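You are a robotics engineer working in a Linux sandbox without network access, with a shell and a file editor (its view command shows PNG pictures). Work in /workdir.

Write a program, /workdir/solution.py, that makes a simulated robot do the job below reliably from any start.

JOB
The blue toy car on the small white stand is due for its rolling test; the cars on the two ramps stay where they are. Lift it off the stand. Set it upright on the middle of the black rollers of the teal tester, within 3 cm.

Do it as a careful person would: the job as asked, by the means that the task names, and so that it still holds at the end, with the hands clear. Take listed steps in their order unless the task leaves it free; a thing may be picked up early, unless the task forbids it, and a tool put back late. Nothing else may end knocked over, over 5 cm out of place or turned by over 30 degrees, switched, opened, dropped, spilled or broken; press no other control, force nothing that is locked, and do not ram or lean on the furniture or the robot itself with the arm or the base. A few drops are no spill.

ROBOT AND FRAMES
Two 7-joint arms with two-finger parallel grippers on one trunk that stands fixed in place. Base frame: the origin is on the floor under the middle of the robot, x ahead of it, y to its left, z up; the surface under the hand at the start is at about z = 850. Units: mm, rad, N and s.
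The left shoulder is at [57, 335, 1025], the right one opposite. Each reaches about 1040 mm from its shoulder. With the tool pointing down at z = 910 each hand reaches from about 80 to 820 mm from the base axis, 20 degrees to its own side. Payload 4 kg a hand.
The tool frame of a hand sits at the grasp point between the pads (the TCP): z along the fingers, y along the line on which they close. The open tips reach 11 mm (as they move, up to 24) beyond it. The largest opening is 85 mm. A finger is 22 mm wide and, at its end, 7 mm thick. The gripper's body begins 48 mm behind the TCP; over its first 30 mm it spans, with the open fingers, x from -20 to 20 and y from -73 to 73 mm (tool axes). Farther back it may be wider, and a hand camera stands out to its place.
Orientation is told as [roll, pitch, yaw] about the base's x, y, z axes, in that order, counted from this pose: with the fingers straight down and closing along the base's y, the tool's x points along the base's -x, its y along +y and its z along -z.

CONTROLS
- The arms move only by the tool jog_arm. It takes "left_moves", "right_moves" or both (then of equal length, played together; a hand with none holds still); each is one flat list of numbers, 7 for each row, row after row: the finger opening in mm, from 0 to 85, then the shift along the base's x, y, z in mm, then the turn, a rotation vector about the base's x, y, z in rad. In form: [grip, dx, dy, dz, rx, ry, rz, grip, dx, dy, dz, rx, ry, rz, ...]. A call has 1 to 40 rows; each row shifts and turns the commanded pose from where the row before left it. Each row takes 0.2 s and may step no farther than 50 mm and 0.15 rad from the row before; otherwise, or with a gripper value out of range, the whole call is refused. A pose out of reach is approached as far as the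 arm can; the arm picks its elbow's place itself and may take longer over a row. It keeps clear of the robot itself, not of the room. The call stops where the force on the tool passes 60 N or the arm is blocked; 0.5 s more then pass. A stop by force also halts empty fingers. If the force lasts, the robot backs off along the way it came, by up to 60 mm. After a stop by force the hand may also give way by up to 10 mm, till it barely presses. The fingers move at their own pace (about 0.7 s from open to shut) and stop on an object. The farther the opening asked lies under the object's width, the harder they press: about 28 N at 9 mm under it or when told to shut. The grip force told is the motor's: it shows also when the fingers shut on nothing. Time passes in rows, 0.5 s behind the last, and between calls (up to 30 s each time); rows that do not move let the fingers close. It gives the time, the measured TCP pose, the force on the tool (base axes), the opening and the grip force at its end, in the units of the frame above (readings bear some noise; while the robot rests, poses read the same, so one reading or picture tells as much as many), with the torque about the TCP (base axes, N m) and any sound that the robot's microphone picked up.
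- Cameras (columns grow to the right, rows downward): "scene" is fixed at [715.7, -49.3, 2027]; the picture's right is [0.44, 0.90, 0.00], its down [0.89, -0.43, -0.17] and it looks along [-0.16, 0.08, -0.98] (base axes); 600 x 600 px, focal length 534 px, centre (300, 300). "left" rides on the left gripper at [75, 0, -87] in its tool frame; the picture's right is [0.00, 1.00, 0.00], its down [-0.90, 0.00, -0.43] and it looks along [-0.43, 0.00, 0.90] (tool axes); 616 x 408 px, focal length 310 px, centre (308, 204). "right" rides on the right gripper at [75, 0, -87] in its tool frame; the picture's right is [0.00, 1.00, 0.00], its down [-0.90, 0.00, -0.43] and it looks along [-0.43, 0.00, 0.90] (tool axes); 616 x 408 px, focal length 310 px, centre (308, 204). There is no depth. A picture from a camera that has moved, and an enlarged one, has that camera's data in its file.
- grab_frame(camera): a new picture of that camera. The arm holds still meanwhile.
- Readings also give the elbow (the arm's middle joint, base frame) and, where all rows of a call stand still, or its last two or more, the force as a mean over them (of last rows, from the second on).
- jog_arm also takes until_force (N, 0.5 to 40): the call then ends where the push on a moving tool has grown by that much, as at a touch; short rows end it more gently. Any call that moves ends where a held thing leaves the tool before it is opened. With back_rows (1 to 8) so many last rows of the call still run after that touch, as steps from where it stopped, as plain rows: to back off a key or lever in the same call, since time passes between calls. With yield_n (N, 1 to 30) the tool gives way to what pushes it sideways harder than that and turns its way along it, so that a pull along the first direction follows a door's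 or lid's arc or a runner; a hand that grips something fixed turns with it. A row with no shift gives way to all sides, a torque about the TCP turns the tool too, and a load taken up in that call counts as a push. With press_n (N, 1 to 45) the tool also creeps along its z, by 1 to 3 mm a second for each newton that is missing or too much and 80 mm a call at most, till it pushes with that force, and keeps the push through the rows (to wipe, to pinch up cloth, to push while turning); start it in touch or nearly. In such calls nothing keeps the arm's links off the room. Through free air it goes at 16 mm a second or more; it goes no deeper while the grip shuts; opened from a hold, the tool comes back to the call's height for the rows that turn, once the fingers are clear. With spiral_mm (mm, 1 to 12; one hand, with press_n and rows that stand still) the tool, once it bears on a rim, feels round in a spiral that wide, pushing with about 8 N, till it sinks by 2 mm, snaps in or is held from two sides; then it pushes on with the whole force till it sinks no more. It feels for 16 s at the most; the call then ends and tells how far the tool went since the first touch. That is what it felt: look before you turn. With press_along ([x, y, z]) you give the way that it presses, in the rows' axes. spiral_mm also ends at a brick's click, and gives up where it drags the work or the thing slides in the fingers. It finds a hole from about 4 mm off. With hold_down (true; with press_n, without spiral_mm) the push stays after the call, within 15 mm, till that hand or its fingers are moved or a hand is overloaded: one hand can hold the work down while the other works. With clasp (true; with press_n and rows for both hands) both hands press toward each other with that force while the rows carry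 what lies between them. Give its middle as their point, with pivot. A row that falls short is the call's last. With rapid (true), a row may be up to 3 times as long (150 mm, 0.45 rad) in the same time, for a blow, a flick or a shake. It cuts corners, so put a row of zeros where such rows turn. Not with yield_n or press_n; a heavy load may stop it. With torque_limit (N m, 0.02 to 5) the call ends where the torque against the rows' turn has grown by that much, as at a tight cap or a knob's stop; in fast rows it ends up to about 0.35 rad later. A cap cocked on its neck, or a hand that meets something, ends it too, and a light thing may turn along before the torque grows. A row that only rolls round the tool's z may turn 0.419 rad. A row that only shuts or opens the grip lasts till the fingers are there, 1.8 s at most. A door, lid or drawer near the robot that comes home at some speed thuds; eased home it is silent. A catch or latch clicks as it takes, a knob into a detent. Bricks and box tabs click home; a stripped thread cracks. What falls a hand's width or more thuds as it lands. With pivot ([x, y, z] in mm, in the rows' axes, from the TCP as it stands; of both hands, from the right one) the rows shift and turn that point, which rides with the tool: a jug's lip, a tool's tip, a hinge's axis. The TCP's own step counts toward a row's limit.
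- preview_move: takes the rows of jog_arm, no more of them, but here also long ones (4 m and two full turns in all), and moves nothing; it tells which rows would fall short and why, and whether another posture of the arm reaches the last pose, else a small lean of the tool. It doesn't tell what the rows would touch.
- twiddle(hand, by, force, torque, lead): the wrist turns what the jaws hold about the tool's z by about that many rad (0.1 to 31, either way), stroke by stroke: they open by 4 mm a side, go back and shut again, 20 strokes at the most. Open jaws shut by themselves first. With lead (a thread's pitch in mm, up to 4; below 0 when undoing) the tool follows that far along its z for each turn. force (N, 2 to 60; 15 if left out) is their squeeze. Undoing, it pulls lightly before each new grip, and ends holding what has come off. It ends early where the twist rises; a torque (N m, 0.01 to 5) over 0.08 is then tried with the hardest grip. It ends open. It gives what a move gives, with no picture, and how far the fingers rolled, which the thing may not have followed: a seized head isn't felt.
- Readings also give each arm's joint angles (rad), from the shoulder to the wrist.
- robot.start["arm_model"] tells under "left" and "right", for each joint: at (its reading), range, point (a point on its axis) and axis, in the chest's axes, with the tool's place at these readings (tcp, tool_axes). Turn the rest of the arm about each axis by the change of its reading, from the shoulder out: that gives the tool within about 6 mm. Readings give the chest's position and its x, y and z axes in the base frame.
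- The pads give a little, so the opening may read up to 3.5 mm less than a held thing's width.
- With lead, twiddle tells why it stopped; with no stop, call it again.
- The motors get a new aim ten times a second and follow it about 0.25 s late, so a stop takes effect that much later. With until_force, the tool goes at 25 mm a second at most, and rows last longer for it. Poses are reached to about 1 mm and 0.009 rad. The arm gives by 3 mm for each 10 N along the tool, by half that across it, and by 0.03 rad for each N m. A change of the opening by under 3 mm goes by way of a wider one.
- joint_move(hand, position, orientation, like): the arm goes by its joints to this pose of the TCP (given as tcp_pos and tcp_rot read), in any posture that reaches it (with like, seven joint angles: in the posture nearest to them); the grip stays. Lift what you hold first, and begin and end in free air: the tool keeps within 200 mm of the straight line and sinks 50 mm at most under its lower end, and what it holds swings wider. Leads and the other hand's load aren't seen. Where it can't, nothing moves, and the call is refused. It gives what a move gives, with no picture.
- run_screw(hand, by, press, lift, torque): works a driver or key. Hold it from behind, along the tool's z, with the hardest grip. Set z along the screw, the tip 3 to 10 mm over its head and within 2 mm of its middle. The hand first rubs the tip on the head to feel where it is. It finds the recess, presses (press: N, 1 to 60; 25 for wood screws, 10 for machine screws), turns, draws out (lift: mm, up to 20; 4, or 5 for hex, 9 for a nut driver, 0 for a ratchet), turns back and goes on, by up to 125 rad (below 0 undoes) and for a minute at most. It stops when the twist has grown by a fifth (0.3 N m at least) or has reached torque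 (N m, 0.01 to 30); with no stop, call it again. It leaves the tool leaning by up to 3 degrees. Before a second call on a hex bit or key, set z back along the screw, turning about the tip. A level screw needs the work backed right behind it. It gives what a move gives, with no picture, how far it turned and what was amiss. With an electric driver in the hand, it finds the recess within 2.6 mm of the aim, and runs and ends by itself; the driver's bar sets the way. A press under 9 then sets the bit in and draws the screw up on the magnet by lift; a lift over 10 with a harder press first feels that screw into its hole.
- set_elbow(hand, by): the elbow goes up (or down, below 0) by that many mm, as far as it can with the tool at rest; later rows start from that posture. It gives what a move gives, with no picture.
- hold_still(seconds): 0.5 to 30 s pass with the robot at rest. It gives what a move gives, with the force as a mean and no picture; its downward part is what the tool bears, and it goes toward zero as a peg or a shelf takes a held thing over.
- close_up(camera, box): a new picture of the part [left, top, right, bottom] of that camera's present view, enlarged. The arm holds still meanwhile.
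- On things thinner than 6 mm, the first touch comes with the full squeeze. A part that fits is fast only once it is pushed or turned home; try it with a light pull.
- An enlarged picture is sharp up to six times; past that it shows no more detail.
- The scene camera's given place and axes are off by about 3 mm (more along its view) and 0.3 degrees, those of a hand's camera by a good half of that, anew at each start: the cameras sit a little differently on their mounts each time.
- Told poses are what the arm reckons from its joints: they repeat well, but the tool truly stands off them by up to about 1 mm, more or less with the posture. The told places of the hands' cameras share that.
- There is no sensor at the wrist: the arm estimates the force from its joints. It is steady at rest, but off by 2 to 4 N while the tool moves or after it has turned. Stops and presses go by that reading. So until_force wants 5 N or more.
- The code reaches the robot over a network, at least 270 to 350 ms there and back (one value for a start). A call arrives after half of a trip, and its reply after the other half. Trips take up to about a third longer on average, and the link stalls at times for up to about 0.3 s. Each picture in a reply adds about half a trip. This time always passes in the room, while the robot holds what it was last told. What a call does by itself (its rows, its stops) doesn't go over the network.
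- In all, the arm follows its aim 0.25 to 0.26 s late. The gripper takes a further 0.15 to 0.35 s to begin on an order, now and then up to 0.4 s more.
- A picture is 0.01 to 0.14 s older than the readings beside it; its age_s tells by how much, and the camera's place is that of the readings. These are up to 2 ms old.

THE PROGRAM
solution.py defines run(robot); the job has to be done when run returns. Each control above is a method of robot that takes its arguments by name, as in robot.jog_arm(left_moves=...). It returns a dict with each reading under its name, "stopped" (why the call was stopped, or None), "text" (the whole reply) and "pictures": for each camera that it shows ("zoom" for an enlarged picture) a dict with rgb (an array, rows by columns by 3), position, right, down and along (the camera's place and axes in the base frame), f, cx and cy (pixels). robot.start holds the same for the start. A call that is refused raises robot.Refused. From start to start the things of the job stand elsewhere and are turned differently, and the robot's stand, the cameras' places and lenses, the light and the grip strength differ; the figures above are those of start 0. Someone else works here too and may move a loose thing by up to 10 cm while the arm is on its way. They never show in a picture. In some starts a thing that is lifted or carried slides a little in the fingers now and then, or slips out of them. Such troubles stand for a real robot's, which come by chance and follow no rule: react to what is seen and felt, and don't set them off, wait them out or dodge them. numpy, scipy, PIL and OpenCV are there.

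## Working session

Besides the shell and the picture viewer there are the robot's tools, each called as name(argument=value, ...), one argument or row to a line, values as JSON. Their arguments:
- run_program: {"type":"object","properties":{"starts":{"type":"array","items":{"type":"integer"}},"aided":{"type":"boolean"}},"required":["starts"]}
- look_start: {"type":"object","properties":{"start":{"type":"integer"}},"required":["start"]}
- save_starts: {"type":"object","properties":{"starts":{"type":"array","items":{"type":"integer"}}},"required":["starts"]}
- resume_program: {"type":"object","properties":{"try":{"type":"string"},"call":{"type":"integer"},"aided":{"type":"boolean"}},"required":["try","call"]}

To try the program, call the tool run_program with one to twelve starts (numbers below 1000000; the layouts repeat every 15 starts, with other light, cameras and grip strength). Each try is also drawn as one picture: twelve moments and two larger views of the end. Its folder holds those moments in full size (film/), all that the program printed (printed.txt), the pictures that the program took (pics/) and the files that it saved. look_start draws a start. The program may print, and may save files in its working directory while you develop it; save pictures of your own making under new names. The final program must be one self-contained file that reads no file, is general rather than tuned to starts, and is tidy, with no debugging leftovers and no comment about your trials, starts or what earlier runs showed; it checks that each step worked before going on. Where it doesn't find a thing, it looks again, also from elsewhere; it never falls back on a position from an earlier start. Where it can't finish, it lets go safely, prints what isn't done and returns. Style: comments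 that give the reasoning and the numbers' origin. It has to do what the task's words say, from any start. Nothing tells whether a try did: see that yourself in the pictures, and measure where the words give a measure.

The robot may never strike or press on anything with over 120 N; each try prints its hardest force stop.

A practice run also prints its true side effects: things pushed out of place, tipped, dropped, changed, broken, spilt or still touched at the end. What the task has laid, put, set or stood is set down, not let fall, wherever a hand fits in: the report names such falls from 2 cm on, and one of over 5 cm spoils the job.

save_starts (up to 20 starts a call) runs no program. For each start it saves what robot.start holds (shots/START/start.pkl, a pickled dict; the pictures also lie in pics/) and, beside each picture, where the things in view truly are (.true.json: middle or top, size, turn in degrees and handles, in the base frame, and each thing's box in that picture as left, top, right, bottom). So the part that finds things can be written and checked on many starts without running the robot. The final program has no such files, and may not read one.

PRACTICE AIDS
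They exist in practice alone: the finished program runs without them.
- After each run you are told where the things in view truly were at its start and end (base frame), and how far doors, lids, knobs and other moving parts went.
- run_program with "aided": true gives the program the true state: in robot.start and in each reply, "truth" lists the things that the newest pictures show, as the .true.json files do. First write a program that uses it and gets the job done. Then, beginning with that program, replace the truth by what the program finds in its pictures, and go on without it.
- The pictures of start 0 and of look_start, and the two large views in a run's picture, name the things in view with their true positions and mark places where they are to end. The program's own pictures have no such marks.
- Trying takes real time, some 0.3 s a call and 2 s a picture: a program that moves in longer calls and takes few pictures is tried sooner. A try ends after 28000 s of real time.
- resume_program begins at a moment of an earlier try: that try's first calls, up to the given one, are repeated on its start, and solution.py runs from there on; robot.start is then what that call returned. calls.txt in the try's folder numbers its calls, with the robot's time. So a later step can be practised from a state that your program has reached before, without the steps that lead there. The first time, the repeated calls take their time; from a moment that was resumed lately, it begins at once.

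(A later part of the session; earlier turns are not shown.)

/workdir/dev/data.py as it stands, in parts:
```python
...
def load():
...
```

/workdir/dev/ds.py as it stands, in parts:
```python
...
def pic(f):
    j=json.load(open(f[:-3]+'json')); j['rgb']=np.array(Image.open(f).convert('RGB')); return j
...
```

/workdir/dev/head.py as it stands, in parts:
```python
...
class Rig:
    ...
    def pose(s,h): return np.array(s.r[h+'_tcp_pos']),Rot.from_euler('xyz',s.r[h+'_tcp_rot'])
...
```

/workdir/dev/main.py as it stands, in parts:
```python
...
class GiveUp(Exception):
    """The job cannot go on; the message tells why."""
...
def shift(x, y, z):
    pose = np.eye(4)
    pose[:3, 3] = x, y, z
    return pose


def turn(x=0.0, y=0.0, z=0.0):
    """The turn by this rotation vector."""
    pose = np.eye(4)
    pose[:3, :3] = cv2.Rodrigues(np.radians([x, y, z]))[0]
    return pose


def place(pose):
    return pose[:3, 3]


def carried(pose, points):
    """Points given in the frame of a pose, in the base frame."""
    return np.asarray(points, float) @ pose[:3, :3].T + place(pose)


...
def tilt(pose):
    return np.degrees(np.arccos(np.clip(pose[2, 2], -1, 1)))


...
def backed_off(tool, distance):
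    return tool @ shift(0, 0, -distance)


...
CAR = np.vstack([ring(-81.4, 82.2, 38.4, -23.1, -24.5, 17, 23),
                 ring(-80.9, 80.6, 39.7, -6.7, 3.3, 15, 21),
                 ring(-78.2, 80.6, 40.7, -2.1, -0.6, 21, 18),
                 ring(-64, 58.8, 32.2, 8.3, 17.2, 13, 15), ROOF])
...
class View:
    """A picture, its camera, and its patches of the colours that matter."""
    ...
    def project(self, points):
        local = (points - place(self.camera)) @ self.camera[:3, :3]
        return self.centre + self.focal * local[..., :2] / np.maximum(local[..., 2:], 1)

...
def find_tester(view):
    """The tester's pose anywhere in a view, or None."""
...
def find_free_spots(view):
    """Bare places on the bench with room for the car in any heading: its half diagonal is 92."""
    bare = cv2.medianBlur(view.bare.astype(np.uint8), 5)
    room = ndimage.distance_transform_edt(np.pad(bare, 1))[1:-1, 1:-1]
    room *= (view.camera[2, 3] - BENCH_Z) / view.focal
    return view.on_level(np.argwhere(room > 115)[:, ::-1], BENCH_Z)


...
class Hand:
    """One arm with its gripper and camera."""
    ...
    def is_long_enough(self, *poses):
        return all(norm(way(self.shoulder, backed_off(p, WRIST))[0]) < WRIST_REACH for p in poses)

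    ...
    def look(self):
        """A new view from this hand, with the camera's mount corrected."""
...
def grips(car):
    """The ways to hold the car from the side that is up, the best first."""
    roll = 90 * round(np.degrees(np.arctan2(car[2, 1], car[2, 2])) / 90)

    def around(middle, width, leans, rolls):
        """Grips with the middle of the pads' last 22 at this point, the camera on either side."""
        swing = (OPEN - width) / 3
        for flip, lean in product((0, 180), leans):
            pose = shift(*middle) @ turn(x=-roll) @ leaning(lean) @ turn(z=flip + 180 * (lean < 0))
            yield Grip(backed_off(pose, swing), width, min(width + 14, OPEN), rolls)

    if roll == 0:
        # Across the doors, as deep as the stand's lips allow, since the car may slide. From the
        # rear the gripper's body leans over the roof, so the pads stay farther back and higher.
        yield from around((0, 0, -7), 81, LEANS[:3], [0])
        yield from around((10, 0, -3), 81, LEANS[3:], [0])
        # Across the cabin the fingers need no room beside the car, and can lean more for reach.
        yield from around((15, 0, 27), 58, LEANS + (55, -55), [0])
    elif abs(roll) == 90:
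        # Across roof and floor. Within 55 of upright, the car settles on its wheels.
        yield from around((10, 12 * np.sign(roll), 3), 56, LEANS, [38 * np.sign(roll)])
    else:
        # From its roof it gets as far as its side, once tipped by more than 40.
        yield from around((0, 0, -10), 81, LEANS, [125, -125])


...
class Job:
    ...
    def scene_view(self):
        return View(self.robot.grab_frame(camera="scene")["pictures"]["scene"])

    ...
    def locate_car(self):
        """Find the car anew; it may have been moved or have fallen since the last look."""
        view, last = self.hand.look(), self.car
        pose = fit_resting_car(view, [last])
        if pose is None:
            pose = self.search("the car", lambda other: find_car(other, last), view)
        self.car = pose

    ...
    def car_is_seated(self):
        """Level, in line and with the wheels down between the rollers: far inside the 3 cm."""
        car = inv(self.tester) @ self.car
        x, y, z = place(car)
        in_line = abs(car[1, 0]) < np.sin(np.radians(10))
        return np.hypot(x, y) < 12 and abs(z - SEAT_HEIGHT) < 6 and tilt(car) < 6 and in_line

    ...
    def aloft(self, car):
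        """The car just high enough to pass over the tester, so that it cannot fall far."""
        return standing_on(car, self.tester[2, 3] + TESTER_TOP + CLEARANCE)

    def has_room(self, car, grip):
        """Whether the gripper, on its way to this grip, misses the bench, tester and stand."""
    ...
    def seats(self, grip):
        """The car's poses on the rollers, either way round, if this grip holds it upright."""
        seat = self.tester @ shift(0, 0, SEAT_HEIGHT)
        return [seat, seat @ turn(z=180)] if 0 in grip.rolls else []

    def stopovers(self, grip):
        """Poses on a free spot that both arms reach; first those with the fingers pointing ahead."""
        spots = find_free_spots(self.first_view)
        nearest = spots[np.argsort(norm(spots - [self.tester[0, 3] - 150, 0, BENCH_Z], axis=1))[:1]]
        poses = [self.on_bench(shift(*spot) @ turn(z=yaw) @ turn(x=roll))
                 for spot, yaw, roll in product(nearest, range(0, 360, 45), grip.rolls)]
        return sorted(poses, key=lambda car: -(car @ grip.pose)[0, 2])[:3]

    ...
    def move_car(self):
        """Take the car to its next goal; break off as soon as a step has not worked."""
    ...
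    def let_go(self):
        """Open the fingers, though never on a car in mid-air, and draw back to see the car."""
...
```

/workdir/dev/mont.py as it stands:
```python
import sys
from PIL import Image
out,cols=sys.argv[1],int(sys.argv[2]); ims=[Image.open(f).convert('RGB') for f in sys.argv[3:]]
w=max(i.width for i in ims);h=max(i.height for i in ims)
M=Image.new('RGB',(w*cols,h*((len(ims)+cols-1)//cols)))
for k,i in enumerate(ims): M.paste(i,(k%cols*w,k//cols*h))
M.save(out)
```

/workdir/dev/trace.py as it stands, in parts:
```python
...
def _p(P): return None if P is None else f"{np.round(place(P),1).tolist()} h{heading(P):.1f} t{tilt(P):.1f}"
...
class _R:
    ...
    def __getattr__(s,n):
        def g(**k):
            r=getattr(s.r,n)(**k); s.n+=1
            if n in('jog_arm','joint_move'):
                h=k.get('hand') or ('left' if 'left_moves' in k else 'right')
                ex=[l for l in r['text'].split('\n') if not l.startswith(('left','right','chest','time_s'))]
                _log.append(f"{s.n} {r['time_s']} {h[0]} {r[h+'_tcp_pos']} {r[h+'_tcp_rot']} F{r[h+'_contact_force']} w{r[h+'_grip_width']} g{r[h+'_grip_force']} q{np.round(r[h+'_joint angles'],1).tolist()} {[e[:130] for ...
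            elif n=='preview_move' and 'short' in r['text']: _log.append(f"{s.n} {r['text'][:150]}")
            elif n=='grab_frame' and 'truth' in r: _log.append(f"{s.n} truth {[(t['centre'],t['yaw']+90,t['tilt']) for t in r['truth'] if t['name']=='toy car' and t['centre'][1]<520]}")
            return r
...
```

```bash
cd /workdir && for s in 36 34 35; do echo == $s; sed -n '/DROP/,$p' runs/011_start$s/trace.txt | cut -c1-170 | (head -2; echo ...; sed -n '/DROP/,$p' runs/011_start$s/trace.txt | cut -c1-170| tail -9); done; python3 dev/mont.py /tmp/m.png 3 $(for s in 36 34 35; do ls runs/011_start$s/pics/*.png | tail -1; done)
```

```text
== 36
DROP 0.66
  PLAN right w81 z[ 0.5   0.   -0.87] x[-0.87  0.   -0.5 ] legs4 goal [786.3, -164.7, 933.9] h-0.2 t0.1
...
11 18.7 r [586.7, 142.3, 965.1] [-0.002, -0.527, 0.963] F[0.3, 1.1, -2.2] w81.3 g28.9 q[0.2, 0.9, -1.0, 1.2, 0.8, 0.8, 2.9] 
12 23.5 r [774.1, -148.2, 965.2] [0.004, -0.522, 0.054] F[-1.4, 1.4, -1.5] w0.0 g22.6 q[0.0, 0.8, -0.6, 1.1, 0.8, 0.9, 2.4] 
13 24.4 r [774.1, -148.2, 965.4] [0.004, -0.522, 0.054] F[-1.2, 1.7, -2.0] w0.0 g22.7 q[0.0, 0.8, -0.6, 1.1, 0.8, 0.9, 2.4] 
14 truth [([693.0, 65.0, 880.0], 218.0, 158)]
15 27.4 r [689.7, -153.0, 1111.9] [0.004, -0.522, 0.054] F[-1.3, -0.3, -1.6] w0.0 g22.4 q[-0.0, 0.6, -0.7, 1.1, 0.7, 1.1, 2.5] 
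16 29.4 r [689.8, -152.8, 1112.3] [0.004, -0.522, 0.054] F[-0.9, 0.0, -0.9] w85.1 g0.1 q[-0.0, 0.6, -0.7, 1.1, 0.7, 1.1, 2.5] 
17 truth [([693.0, 65.0, 880.0], 218.0, 158)]
18 truth [([693.0, 65.0, 880.0], 218.0, 158)]
  locate_car:  [749.7, 72.9, 791.5] h-75.5 t89.2
== 34
DROP 0.62
  PLAN right w81 z[ 0.5   0.   -0.87] x[-0.87  0.   -0.5 ] legs4 goal [835.9, -115.6, 934.6] h-0.1 t0.1
...
10 17.2 r [635.9, 190.8, 910.2] [-0.002, -0.527, 0.965] F[0.6, 0.8, 0.2] w81.3 g41.4 q[0.4, 1.1, -0.9, 1.0, 0.8, 0.8, 3.0] 
11 18.8 r [636.2, 190.6, 966.1] [0.0, -0.527, 0.965] F[0.6, -1.0, 0.3] w81.3 g41.8 q[0.4, 1.0, -0.9, 0.9, 0.8, 1.0, 3.0] 
12 23.2 r [823.2, -97.2, 967.7] [0.0, -0.518, 0.063] F[0.5, 0.7, 0.6] w0.0 g33.9 q[0.2, 1.0, -0.6, 0.7, 0.8, 1.1, 2.6] 
13 24.2 r [823.2, -97.1, 965.8] [-0.003, -0.515, 0.063] F[2.6, 1.7, 0.8] w0.0 g33.9 q[0.2, 1.0, -0.6, 0.7, 0.8, 1.1, 2.6] 
14 truth [([869.0, -64.0, 938.0], 101.0, 2)]
15 27.3 r [740.0, -102.0, 1112.9] [-0.003, -0.515, 0.063] F[1.0, 2.5, 0.4] w0.0 g34.1 q[0.1, 0.7, -0.7, 0.8, 0.7, 1.3, 2.6] 
16 29.4 r [740.3, -102.2, 1113.0] [-0.003, -0.515, 0.063] F[0.3, 1.9, -0.1] w85.3 g0.0 q[0.1, 0.7, -0.7, 0.8, 0.7, 1.3, 2.6] 
17 truth [([869.0, -64.0, 938.0], 101.0, 2)]
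  locate_car:  [867.3, -64.7, 940.3] h99.3 t4.2
== 35
DROP 0.62
  PLAN right w81 z[ 0.5   0.   -0.87] x[-0.87  0.   -0.5 ] legs4 goal [787.4, -165.1, 932.3] h-0.1 t0.2
...
18 31.1 r [573.5, 6.6, 1117.4] [0.012, -0.532, 0.717] F[0.5, -1.6, 0.3] w84.8 g0.1 q[-0.1, 0.6, -1.2, 1.3, 0.7, 1.1, 2.8] ['heard: thud']
19 truth [([671.0, 18.0, 888.0], 205.0, 116)]
  locate_car:  [615.8, -21.6, 931.0] h-147.4 t104.8
  PLAN right w56 z[-0.5  -0.87 -0.  ] x[ 0.87 -0.5  -0.  ] legs1 goal [690.5, 22.5, 901.0] h135.0 t38.0
21 34.5 r [494.2, -44.5, 1083.1] [-0.316, -0.604, 0.731] F[0.6, -2.4, -1.6] w84.8 g0.1 q[-0.1, 0.3, -1.1, 1.8, 0.9, 0.9, 2.4] 
22 truth [([671.0, 18.0, 888.0], 205.0, 116)]
  locate_car:  [718.3, 35.4, 841.8] h-169.6 t102.6
23 truth [([671.0, 18.0, 888.0], 205.0, 116)]
  locate_car:  [718.5, 34.7, 840.9] h-170.3 t102.5
```

View /tmp/m.png

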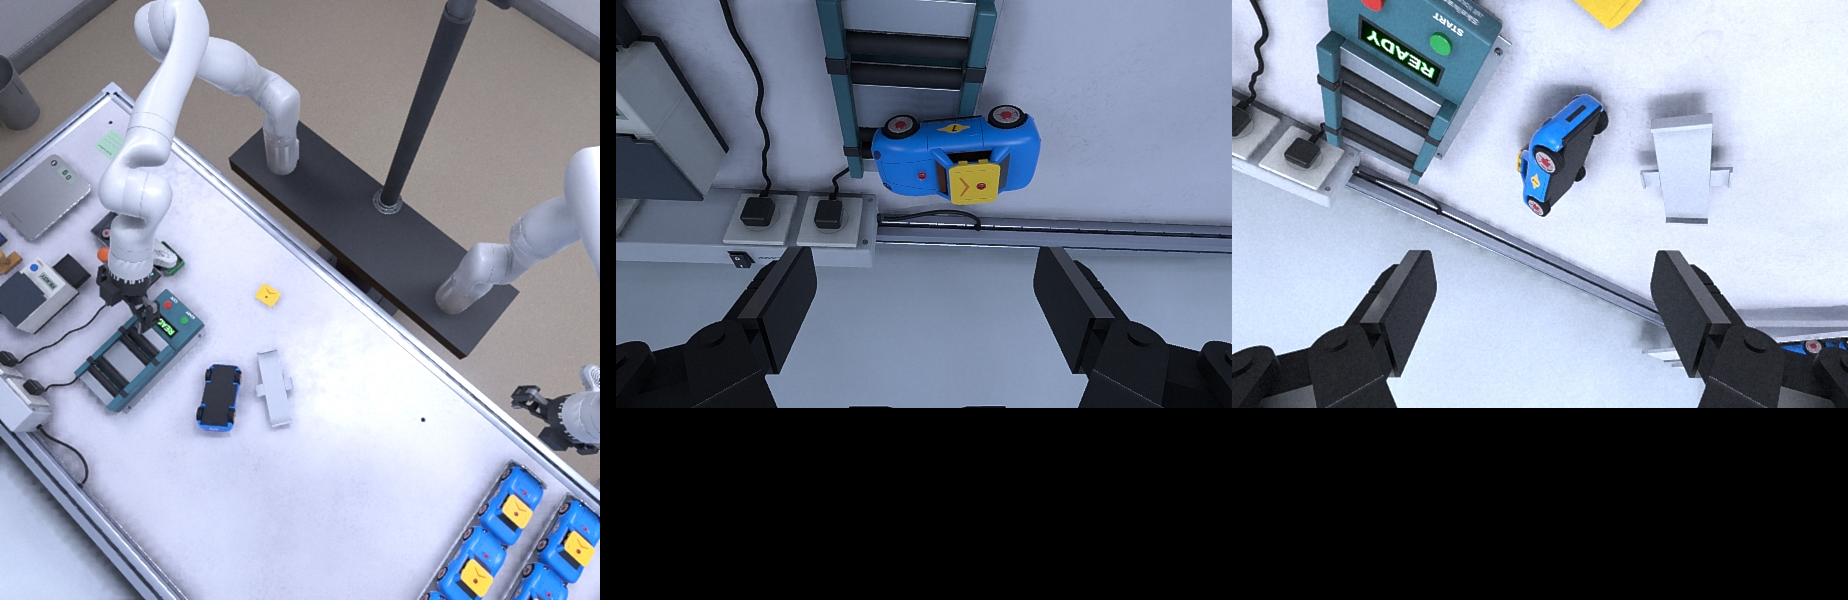

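```bash
cd /workdir && cat > dev/aid.py <<'EOF'

# ---- development: true pose of the car, views recorded
import pickle as _pk
PARTS={'toy car':(0,0,0),'front right wheel':(-49.3,37,-18),'front left wheel':(-49.3,-37,-18),'rear right wheel':(50.7,37,-18),'rear left wheel':(50.7,-37,-18),'car roof':(17.7,0,26.5),'roof screw':(23.7,0,27.3),'bonnet screw':(-33,0,8)}
def true_pose(truth):
    c=[t for t in truth if t['name']=='toy car' and t['centre'][1]<520]
    if not c: return None
    P=[(PARTS[t['name']],t['centre']) for t in truth if t['name'] in PARTS and abs(norm(np.subtract(t['centre'],c[0]['centre']))-norm(PARTS[t['name']]))<4]
    if len(P)<3: return None
    a,b=map(np.array,zip(*P)); R=Rotation.align_vectors(b-b.mean(0),a-a.mean(0))[0].as_matrix(); T=shift(*(b.mean(0)-R@a.mean(0))); T[:3,:3]=R; return T
_rec=[]; USE_TRUTH=True
_look=Hand.look
def _look2(self):
    v=_look(self); r=self.robot.last
    if 'truth' in r: _rec.append(dict(pic=r['pictures'][self.side],camera=v.camera,T=true_pose(r['truth']),width=self.width,opening=self.opening,tool=self.pose))
    return v
Hand.look=_look2
_sv=Job.scene_view
def _sv2(self):
    v=_sv(self); r=self.robot.last
    if 'truth' in r: _rec.append(dict(pic=r['pictures']['scene'],camera=v.camera,T=true_pose(r['truth']),width=None,opening=85,tool=None))
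    return v
Job.scene_view=_sv2
_lc=Job.locate_car
def _lc2(self):
    if not USE_TRUTH: return _lc(self)
    self.hand.look()
    if _rec[-1]['T'] is None or (tilt(_rec[-1]['T'])>45 and self.hand.pose[2,3]>1000): T=_rec[-1]['T']; self.scene_view(); T=_rec[-1]['T'] if T is None else T
    else: T=_rec[-1]['T']
    if T is None: raise GiveUp('no truth')
    self.car=T
Job.locate_car=_lc2
_run0=run
def run(robot):
    try: _run0(robot)
    finally: _pk.dump(_rec,open('rec.pkl','wb'))
EOF
cat > dev/resume.py <<'EOF'

# ---- development: go on from a moment of an earlier try
def _do(self):
    self.tester=find_tester(self.first_view); x,y=50*np.round((place(self.tester)[:2]-[785,-165])/50)+[785,-165]
    self.tester=shift(x,y,899); self.stand=shift(x-198,y+307,915)@turn(z=55); self.car=shift(x-80,y+130,900)
    self.locate_car(); line=[_p(inv(self.tester)@self.car)]
    try:
        for n in range(8):
            if self.car_is_seated(): break
            self.move_car(); self.let_go(); self.locate_car(); line.append('seated' if self.car_is_seated() else _p(inv(self.tester)@self.car))
    finally: print(' -> '.join(line))
Job.do=_do
_run1=run
def run(robot):
    import json; from PIL import Image
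    st=dict(robot.start); st['pictures']={}
    for c in('scene','left','right'):
        j=json.load(open(f'/workdir/runs/{RUN}/pics/000_{c}.json')); j['rgb']=np.array(Image.open(f'/workdir/runs/{RUN}/pics/000_{c}.png').convert('RGB')); st['pictures'][c]=j
    robot.start=st; _run1(robot)
EOF
sed -i 's/r=getattr(s.r,n)(\*\*k); s.n+=1/r=getattr(s.r,n)(**k); s.n+=1; s.last=r/' dev/trace.py
(cat dev/main.py dev/aid.py dev/resume.py dev/trace.py; echo "RUN='011_start36'") > solution.py
```

```text
(no output)
```

resume_program(
  try="011_start36",
  call=16,
  aided=true,
)

```text
start 36: the program ran to its end; ended at 31 s after 2 calls; force stops 0; side effects: car tipped; car was dropped, not set down; picture: runs/012_start36/film.png
truly, at the start (base frame, mm): toy car middle [587.0, 142.0, 915.0], turned -35.0 degrees; tester rollers top [785.0, -165.0, 899.0], turned -90.0 degrees; car roof middle [432.0, 711.0, 933.0], turned -90.0 degrees; roof screw middle [438.0, 711.0, 935.0], turned -90.0 degrees; bonnet screw middle [385.0, 712.0, 907.0], turned -90.0 degrees; front left wheel middle [373.0, 675.0, 878.0], turned to 0.1 degrees (shut 0.0, open 360.0); toy car middle [419.0, 711.0, 904.0], turned -90.0 degrees; rear left wheel middle [472.0, 674.0, 894.0], turned to 0.1 degrees (shut 0.0, open 360.0); front left wheel middle [535.0, 675.0, 905.0], turned to 0.3 degrees (shut 0.0, open 360.0); bonnet screw middle [547.0, 711.0, 933.0], turned -90.0 degrees; direction switch middle [615.0, -315.0, 1039.0], slid to -5.0 (shut -5.0, open 5.0); car roof middle [594.0, 711.0, 959.0], turned -90.0 degrees; car roof middle [404.0, 849.0, 933.0], turned -91.0 degrees; roof screw middle [410.0, 849.0, 935.0], turned -91.0 degrees; front left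 wheel middle [345.0, 813.0, 878.0], turned to 0.1 degrees (shut 0.0, open 360.0); roof screw middle [600.0, 711.0, 961.0], turned -90.0 degrees
truly, at the end (base frame, mm): toy car middle [693.0, 65.0, 880.0], turned 128.0 degrees; tester rollers top [785.0, -165.0, 899.0], turned -90.0 degrees; cordless screwdriver middle [635.0, -315.0, 975.0], turned -90.0 degrees; first test roller middle [722.0, -165.0, 894.0], turned to 0.0 degrees (shut 0.0, open 360.0); second test roller middle [749.0, -165.0, 894.0], turned to 0.0 degrees (shut 0.0, open 360.0); start button middle [619.0, -135.0, 887.0], slid to -0.0 (shut 0.0, open 3.0); stop button middle [619.0, -195.0, 887.0], slid to -0.0 (shut 0.0, open 3.0); third test roller middle [822.0, -165.0, 894.0], turned to 0.0 degrees (shut 0.0, open 360.0); fourth test roller middle [849.0, -165.0, 894.0], turned to 0.0 degrees (shut 0.0, open 360.0); car roof middle [432.0, 711.0, 933.0], turned -90.0 degrees; roof screw middle [438.0, 711.0, 935.0], turned -90.0 degrees; front right wheel middle [674.0, 4.0, 878.0], turned to -0.2 degrees (shut 0.0, open 360.0); bonnet screw middle [385.0, 712.0, 907.0], turned -90.0 degrees; front left wheel middle [373.0, 675.0, 878.0], turned to 0.1 degrees (shut 0.0, open 360.0); rear right wheel middle [747.0, 61.0, 916.0], turned to -235.7 degrees (shut 0.0, open 360.0); toy car middle [419.0, 711.0, 904.0], turned -90.0 degrees
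truly, parts that move: front left wheel turns from 0 (shut) to 360 (open) degrees: 0.1 at the start, 0.1 to 0.1 on the way, 0.1 at the end; rear left wheel turns from 0 (shut) to 360 (open) degrees: 0.1 at the start, 0.1 to 0.1 on the way, 0.1 at the end; front left wheel turns from 0 (shut) to 360 (open) degrees: 0.3 at the start, 0.3 to 0.3 on the way, 0.3 at the end; direction switch slides from -5 (shut) to 5 (open) mm: -5 at the start, -5 to -5 on the way, -5 at the end; front left wheel turns from 0 (shut) to 360 (open) degrees: 0.1 at the start, 0.1 to 0.1 on the way, 0.1 at the end; stop button slides from 0 (shut) to 3 (open) mm: -0 at the start, -0 to -0 on the way, -0 at the end; start button slides from 0 (shut) to 3 (open) mm: -0 at the start, -0 to -0 on the way, -0 at the end; first test roller turns from 0 (shut) to 360 (open) degrees: 0 at the start, 0 to 0 on the way, 0 at the end
[-92.1, 230.3, -19.1] h38.0 t157.7
Not done: the car is not set on the rollers (neither hand finds a way to grip and move the car).
```

```bash
cd /workdir && cat > dev/why.py <<'EOF'
import sys,pickle,json; sys.path.insert(0,'dev')
from main import *
from ds import pic
run=sys.argv[1]; x,y=float(sys.argv[2]),float(sys.argv[3])
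class R:
    start={'pictures':{c:pic(f'runs/{run}/pics/000_{c}.png') for c in('scene','left','right')}}
    for h in('left','right'): start.update({h+'_grip_width':85,h+'_tcp_rot':[0,0,0],h+'_tcp_pos':[300,0,1100]})
j=Job(R); j.tester=shift(x,y,899); j.stand=shift(x-198,y+307,915)@turn(z=55); j.car=[r['T'] for r in pickle.load(open(f'runs/{run}/rec.pkl','rb')) if r['T'] is not None][-1]
print(len(find_free_spots(j.first_view)))
for g in grips(j.car):
    tool=j.car@g.pose; pk=[backed_off(tool,170),tool,j.aloft(j.car)@g.pose]
    print(g.width,tool[:3,2].round(2),tool[:3,0].round(1),'room',j.has_room(j.car,g),[h.side[0] for h in j.hands if h.is_long_enough(*pk)],[(int(j.has_room(c,g)),''.join(h.side[0] for h in j.hands if h.is_long_enough(j.aloft(c)@g.pose,c@g.pose))) for c in j.seats(g)+j.stopovers(g)])
EOF
python3 dev/why.py 012_start36 785 -165
```

```text
Traceback (most recent call last):
  File "/workdir/dev/why.py", line 5, in <module>
    class R:
  File "/workdir/dev/why.py", line 6, in R
    start={'pictures':{c:pic(f'runs/{run}/pics/000_{c}.png') for c in('scene','left','right')}}
                         ~~~^^^^^^^^^^^^^^^^^^^^^^^^^^^^^^^^
  File "/workdir/dev/ds.py", line 5, in pic
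    j=json.load(open(f[:-3]+'json')); j['rgb']=np.array(Image.open(f).convert('RGB')); return j
                ~~~~^^^^^^^^^^^^^^^
FileNotFoundError: [Errno 2] No such file or directory: 'runs/012_start36/pics/000_scene.json'
```

```bash
cd /workdir && sed -i "s#pic(f'runs/{run}/pics/000_{c}.png')#pic(f'runs/011_{run[4:]}/pics/000_{c}.png')#" dev/why.py && python3 dev/why.py 012_start36 785 -165
```

```text
64371
81 [ 0.63  0.48 -0.61] [-0.5 -0.4 -0.8] room True ['r', 'l'] [(0, 'rl'), (0, 'rl'), (0, 'rl')]
81 [ 0.7   0.54 -0.46] [-0.4 -0.3 -0.9] room False ['r', 'l'] [(0, 'rl'), (0, 'rl'), (0, 'rl')]
81 [ 0.48  0.37 -0.8 ] [-0.6 -0.5 -0.6] room True ['r', 'l'] [(0, 'rl'), (0, 'rl'), (0, 'rl')]
81 [-0.1  -0.09 -0.99] [ 0.8  0.6 -0.1] room True [] [(0, 'rl'), (0, 'rl'), (0, 'rl')]
81 [-0.24 -0.19 -0.95] [ 0.8  0.6 -0.3] room True [] [(0, 'rl'), (0, 'rl'), (0, 'rl')]
81 [ 0.11  0.07 -0.99] [0.8 0.6 0.1] room True [] [(0, 'rl'), (0, 'rl'), (0, 'rl')]
81 [ 0.3   0.23 -0.93] [-0.7 -0.6 -0.4] room True ['r', 'l'] [(0, 'rl'), (0, 'rl'), (0, 'rl')]
81 [ 0.63  0.48 -0.61] [0.5 0.4 0.8] room True ['r', 'l'] [(0, 'rl'), (0, 'rl'), (0, 'rl')]
81 [ 0.7   0.54 -0.46] [0.4 0.3 0.9] room True ['r', 'l'] [(0, 'rl'), (0, 'rl'), (0, 'rl')]
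81 [ 0.48  0.37 -0.8 ] [0.6 0.5 0.6] room True ['r', 'l'] [(0, 'rl'), (0, 'rl'), (0, 'rl')]
81 [-0.1  -0.09 -0.99] [-0.8 -0.6  0.1] room True [] [(0, 'rl'), (0, 'rl'), (0, 'rl')]
81 [-0.24 -0.19 -0.95] [-0.8 -0.6  0.3] room True [] [(0, 'rl'), (0, 'rl'), (0, 'rl')]
81 [ 0.11  0.07 -0.99] [-0.8 -0.6 -0.1] room True [] [(0, 'rl'), (0, 'rl'), (0, 'rl')]
81 [ 0.3   0.23 -0.93] [0.7 0.6 0.4] room True ['r', 'l'] [(0, 'rl'), (0, 'rl'), (0, 'rl')]
```

```bash
cd /workdir && sed -i 's/yield from around((0, 0, -10), 81, LEANS, \[125, -125\])/yield from around((0, 0, -19), 81, LEANS, [132, -132])/' dev/main.py && (cat dev/main.py dev/aid.py dev/resume.py dev/trace.py; echo "RUN='011_start36'") > solution.py; cat > dev/tr.sh <<'EOF'
#!/bin/bash
sed -E "s/ \[\"right joints.*//; s/ \[\"left joints.*//; s/ g[0-9.]+ / /; s/the commanded pose.*//; s/\([a-z]+ hand\)//" runs/$1/trace.txt | cut -c1-${2:-175}
EOF
chmod +x dev/tr.sh
```

```text
(no output)
```

resume_program(
  try="011_start36",
  call=16,
  aided=true,
)

```text
start 36: the program ran to its end; ended at 144 s after 57 calls; force stops 0; side effects: none; picture: runs/013_start36/film.png
truly, at the start (base frame, mm): toy car middle [587.0, 142.0, 915.0], turned -35.0 degrees; tester rollers top [785.0, -165.0, 899.0], turned -90.0 degrees; car roof middle [432.0, 711.0, 933.0], turned -90.0 degrees; roof screw middle [438.0, 711.0, 935.0], turned -90.0 degrees; bonnet screw middle [385.0, 712.0, 907.0], turned -90.0 degrees; front left wheel middle [373.0, 675.0, 878.0], turned to 0.1 degrees (shut 0.0, open 360.0); toy car middle [419.0, 711.0, 904.0], turned -90.0 degrees; rear left wheel middle [472.0, 674.0, 894.0], turned to 0.1 degrees (shut 0.0, open 360.0); front left wheel middle [535.0, 675.0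, 905.0], turned to 0.3 degrees (shut 0.0, open 360.0); bonnet screw middle [547.0, 711.0, 933.0], turned -90.0 degrees; direction switch middle [615.0, -315.0, 1039.0], slid to -5.0 (shut -5.0, open 5.0); car roof middle [594.0, 711.0, 959.0], turned -90.0 degrees; car roof middle [404.0, 849.0, 933.0], turned -91.0 degrees; roof screw middle [410.0, 849.0, 935.0], turned -91.0 degrees; front left wheel middle [345.0, 813.0, 878.0], turned to 0.1 degrees (shut 0.0, open 360.0); roof screw middle [600.0, 711.0, 961.0], turned -90.0 degrees
truly, at the end (base frame, mm): toy car middle [785.0, -165.0, 934.0], turned -90.0 degrees; bonnet screw middle [752.0, -165.0, 942.0], turned -90.0 degrees; front right wheel middle [736.0, -128.0, 916.0], turned to 95.2 degrees (shut 0.0, open 360.0); front left wheel middle [736.0, -202.0, 916.0], turned to -141.4 degrees (shut 0.0, open 360.0); car roof middle [803.0, -166.0, 961.0], turned -90.0 degrees; cordless screwdriver middle [635.0, -315.0, 975.0], turned -90.0 degrees; first test roller middle [722.0, -165.0, 894.0], turned to -0.0 degrees (shut 0.0, open 360.0); roof screw middle [809.0, -166.0, 961.0], turned -90.0 degrees; start button middle [619.0, -135.0, 887.0], slid to -0.0 (shut 0.0, open 3.0); stop button middle [619.0, -195.0, 887.0], slid to -0.0 (shut 0.0, open 3.0); second test roller middle [749.0, -165.0, 894.0], turned to 0.0 degrees (shut 0.0, open 360.0); rear right wheel middle [836.0, -129.0, 916.0], turned to -162.4 degrees (shut 0.0, open 360.0); third test roller middle [822.0, -165.0, 894.0], turned to 0.0 degrees (shut 0.0, open 360.0); fourth test roller middle [849.0, -165.0, 894.0], turned to 0.0 degrees (shut 0.0, open 360.0); spare screw middle [539.0, -275.0, 858.0], turned -70.0 degrees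; spare screw middle [544.0, -288.0, 858.0], turned 15.0 degrees
truly, parts that move: front left wheel turns from 0 (shut) to 360 (open) degrees: 0.1 at the start, 0.1 to 0.1 on the way, 0.1 at the end; rear left wheel turns from 0 (shut) to 360 (open) degrees: 0.1 at the start, -211.3 to 0.1 on the way, -192.7 at the end; front left wheel turns from 0 (shut) to 360 (open) degrees: 0.3 at the start, 0.3 to 0.3 on the way, 0.3 at the end; direction switch slides from -5 (shut) to 5 (open) mm: -5 at the start, -5 to -5 on the way, -5 at the end; front left wheel turns from 0 (shut) to 360 (open) degrees: 0.1 at the start, 0.1 to 0.1 on the way, 0.1 at the end; first test roller turns from 0 (shut) to 360 (open) degrees: 0 at the start, 0 to 0 on the way, -0 at the end; second test roller turns from 0 (shut) to 360 (open) degrees: 0 at the start, 0 to 0 on the way, 0 at the end; start button slides from 0 (shut) to 3 (open) mm: -0 at the start, -0 to -0 on the way, -0 at the end
[-92.1, 230.3, -19.1] h38.0 t157.7 -> [-99.0, 167.0, -11.0] h-63.1 t116.4 -> [-133.8, 179.8, -14.1] h-55.0 t0.1 -> seated
```

```bash
cd /workdir && dev/tr.sh 013_start36 150 | grep -vE "truth|locate_car"; cat > dev/recm.py <<'EOF'
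import sys,pickle; sys.path.insert(0,'dev')
from main import *
from PIL import Image
R=[r for r in pickle.load(open(f'runs/{sys.argv[1]}/rec.pkl','rb')) if r['tool'] is not None and r['opening']>0 and r['T'] is not None and tilt(r['T'])>45][:8]
ims=[]
for r in R:
    v=View(r['pic']); v.camera=r['camera']; im=r['pic']['rgb'].copy()
    cv2.polylines(im,[cv2.convexHull((v.project(carried(r['T'],CAR))*16).astype(np.int32))],True,(255,0,0),1,cv2.LINE_AA,4); ims.append(cv2.resize(im,(462,306)))
while len(ims)%4: ims.append(ims[0]*0)
Image.fromarray(np.vstack([np.hstack(ims[i:i+4]) for i in range(0,len(ims),4)])).save('/tmp/m.png')
EOF
python3 dev/recm.py 013_start36
```

```text
  PLAN right w81 z[ 0.5  -0.    0.87] x[-0.87 -0.    0.5 ] legs4 goal [701.8, 22.4, 890.6] h-45.0 t132.0
4 34.9 r [579.3, -22.2, 1002.5] [-0.019, -0.918, 0.674] F[0.0, 1.7, -0.4] w85.1 q[0.4, 0.4, -0.0, 2.0, 0.8, -0.2, 2.5] 
7 38.0 r [656.8, 35.6, 928.9] [-0.004, -0.915, 0.663] F[-1.4, 0.9, -1.6] w85.1 q[0.5, 0.7, 0.1, 1.8, 0.7, -0.3, 2.6] 
9 41.9 r [685.9, 59.5, 899.0] [-0.005, -0.906, 0.665] F[-0.9, -1.1, -0.2] w85.1 q[0.5, 0.8, 0.1, 1.7, 0.7, -0.2, 2.6] 
10 43.8 r [685.9, 59.5, 898.8] [-0.007, -0.908, 0.665] F[-0.5, -0.7, -1.1] w81.3 q[0.5, 0.8, 0.1, 1.7, 0.7, -0.2, 2.6] 
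11 45.5 r [686.1, 59.3, 987.1] [-0.005, -0.904, 0.663] F[0.9, -0.9, -1.3] w81.3 q[0.3, 0.6, -0.3, 1.6, 0.8, 0.0, 2.5] 
  locate_held_car:  [692.3, 64.9, 968.0] h37.9 t158.2 held [ 9.5 -0.  17.8]
13 50.1 r [690.9, 12.4, 989.9] [0.904, -0.345, -1.19] F[0.1, 0.4, -1.6] w81.3 q[1.2, 0.7, 0.8, 1.6, -0.4, 0.1, 1.7] 
  locate_held_car:  [708.8, 37.5, 963.1] h-32.4 t129.7 held [23.8  0.4 32.2]
15 55.4 r [676.2, 5.2, 913.5] [1.012, -0.513, -1.447] F[-0.3, -0.6, -0.3] w81.3 q[1.5, 1.2, 1.2, 1.6, -0.5, 0.2, 1.4] 
16 56.6 r [676.3, 5.0, 908.7] [1.012, -0.513, -1.449] F[0.7, -1.0, -2.9] w81.3 q[1.5, 1.2, 1.2, 1.6, -0.5, 0.2, 1.4] 
17 57.9 r [676.4, 5.0, 905.5] [1.011, -0.511, -1.447] F[-0.7, -0.2, -0.6] w81.3 q[1.5, 1.2, 1.2, 1.6, -0.5, 0.2, 1.4] 
18 59.2 r [676.7, 4.8, 903.9] [1.014, -0.506, -1.448] F[2.9, 0.5, 2.6] w81.3 q[1.5, 1.2, 1.2, 1.6, -0.5, 0.2, 1.4] 
19 61.3 r [676.6, 4.8, 903.8] [1.012, -0.504, -1.448] F[1.0, 0.0, 0.2] w85.1 q[1.5, 1.2, 1.2, 1.6, -0.5, 0.2, 1.4] 
20 66.4 r [555.4, 26.3, 963.9] [1.017, -0.511, -1.452] F[1.0, 0.1, 1.3] w85.1 q[1.7, 0.9, 1.0, 1.8, 0.9, 0.4, 0.2] 
23 72.5 r [339.7, -438.6, 1130.9] [0.0, -0.003, -0.353] F[1.2, 0.1, 0.8] w85.1 q[1.6, -0.7, 1.0, 1.6, 0.6, 1.8, 2.3] 
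  PLAN left w56 z[ 0.64  0.77 -0.  ] x[-0.77  0.64 -0.  ] legs4 goal [701.8, 22.4, 902.7] h-45.0 t38.0
25 77.7 l [700.5, 126.9, 1021.0] [-0.579, -0.618, -0.74] F[-0.6, 0.5, 1.7] w85.1 q[-0.1, 0.9, -0.3, 0.8, -0.6, 1.4, -2.2] 
28 80.9 l [699.8, 39.7, 938.2] [-0.569, -0.613, -0.749] F[-0.8, -1.7, 1.5] w70.4 q[-0.0, 1.0, -0.3, 0.9, -0.6, 1.2, -2.1] 
30 84.6 l [697.3, 3.3, 904.7] [-0.58, -0.612, -0.75] F[1.2, 2.7, 1.0] w70.4 q[0.0, 1.1, -0.3, 0.9, -0.6, 1.1, -2.1] 
31 90.5 l [697.3, 3.2, 907.1] [-0.58, -0.618, -0.745] F[0.8, 1.8, 2.7] w57.6 q[0.0, 1.1, -0.3, 0.9, -0.6, 1.1, -2.1] 
32 92.1 l [697.2, 3.5, 990.7] [-0.576, -0.616, -0.747] F[2.1, 0.8, -3.9] w57.3 q[0.0, 1.0, -0.3, 0.8, -0.6, 1.2, -2.3] 
  locate_held_car:  [685.8, 2.6, 971.5] h-63.9 t116.5 held [17.2 -1.  14.1]
34 96.5 l [692.7, 7.4, 1002.6] [1.033, -0.412, -1.368] F[-1.1, 1.4, -3.5] w57.3 q[1.3, 0.8, 1.0, 1.7, -0.1, -0.0, -2.7] 
  locate_held_car:  [703.7, 21.1, 988.0] h-43.5 t37.9 held [15.6 -1.  16.2]
36 102.0 l [691.2, 8.8, 917.1] [1.024, -0.395, -1.388] F[-0.2, -0.2, 1.5] w57.3 q[1.3, 1.0, 0.9, 1.8, -0.3, -0.2, -2.6] ["stopped in row 19 : the forc
37 103.4 l [690.4, 9.5, 916.9] [1.024, -0.395, -1.386] F[0.1, 0.1, 1.4] w71.5 q[1.3, 1.0, 0.9, 1.8, -0.3, -0.2, -2.6] 
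38 107.0 l [555.1, 15.2, 990.7] [1.023, -0.394, -1.389] F[0.2, -0.5, 2.1] w71.5 q[1.7, 0.7, 1.1, 2.1, -0.9, -0.2, -1.9] 
39 108.4 l [555.5, 15.1, 990.5] [1.024, -0.395, -1.388] F[-0.8, -0.4, 2.7] w85.1 q[1.7, 0.7, 1.1, 2.1, -1.0, -0.2, -1.9] 
  PLAN left w58 z[ 0.82  0.   -0.57] x[0.57 0.   0.82] legs4 goal [785.0, -165.0, 934.0] h0.0 t0.0
42 118.7 l [576.4, 122.2, 1014.0] [-0.002, 0.963, 2.18] F[0.3, 0.0, -0.6] w85.1 q[0.3, 0.4, 0.4, 2.0, 1.6, -0.9, -1.0] 
44 121.3 l [632.6, 40.4, 945.2] [0.002, 0.96, 2.182] F[-0.5, 1.0, 0.1] w72.3 q[0.4, 0.6, 0.3, 1.9, 1.4, -0.8, -0.9] 
46 125.2 l [655.5, 7.8, 917.0] [0.0, 0.962, 2.18] F[0.1, 0.6, -0.4] w72.3 q[0.4, 0.7, 0.3, 1.8, 1.3, -0.7, -0.9] 
47 127.1 l [655.7, 8.2, 916.6] [0.002, 0.96, 2.182] F[-0.1, -0.1, -0.1] w56.3 q[0.4, 0.7, 0.3, 1.8, 1.3, -0.7, -0.9] 
48 128.7 l [655.3, 7.9, 1002.4] [0.0, 0.96, 2.18] F[1.6, 0.8, -3.5] w56.3 q[0.4, 0.6, 0.3, 1.7, 1.6, -0.7, -1.2] 
  locate_held_car:  [648.6, 17.9, 977.4] h-55.0 t0.4 held [-27.6   0.1   5. ]
50 133.0 l [796.2, -165.6, 994.8] [-0.014, 0.967, 3.126] F[2.2, 0.0, -1.0] w56.3 q[0.8, 1.1, -0.1, 0.6, 1.0, 0.9, -1.2] 
  locate_held_car:  [785.0, -164.6, 969.2] h-0.1 t1.2 held [-27.7  -0.2   5.4]
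52 136.3 l [794.8, -166.6, 967.3] [0.0, 0.983, 3.138] F[-0.8, -0.5, -0.9] w56.3 q[0.8, 1.1, -0.1, 0.6, 1.0, 0.8, -1.3] ["stopped in row 9 : the force 
53 138.0 l [796.3, -166.0, 967.7] [0.002, 0.991, 3.138] F[-0.5, -1.1, 1.0] w56.3 q[0.8, 1.1, -0.0, 0.7, 1.0, 0.8, -1.3] ["stopped in row 4 : the force
54 139.5 l [796.7, -164.2, 967.0] [-0.011, 0.984, 3.13] F[1.2, 0.6, -0.5] w70.7 q[0.8, 1.1, -0.1, 0.6, 1.0, 0.8, -1.3] 
55 141.9 l [659.2, -163.8, 1057.9] [-0.005, 0.992, 3.136] F[2.0, -0.9, -1.9] w70.7 q[1.0, 0.8, 0.0, 1.1, 1.1, 0.9, -1.5] 
56 143.7 l [659.4, -163.8, 1057.9] [-0.005, 0.989, 3.138] F[1.0, -1.3, -1.2] w85.1 q[1.0, 0.8, 0.0, 1.1, 1.1, 0.9, -1.5] 
```

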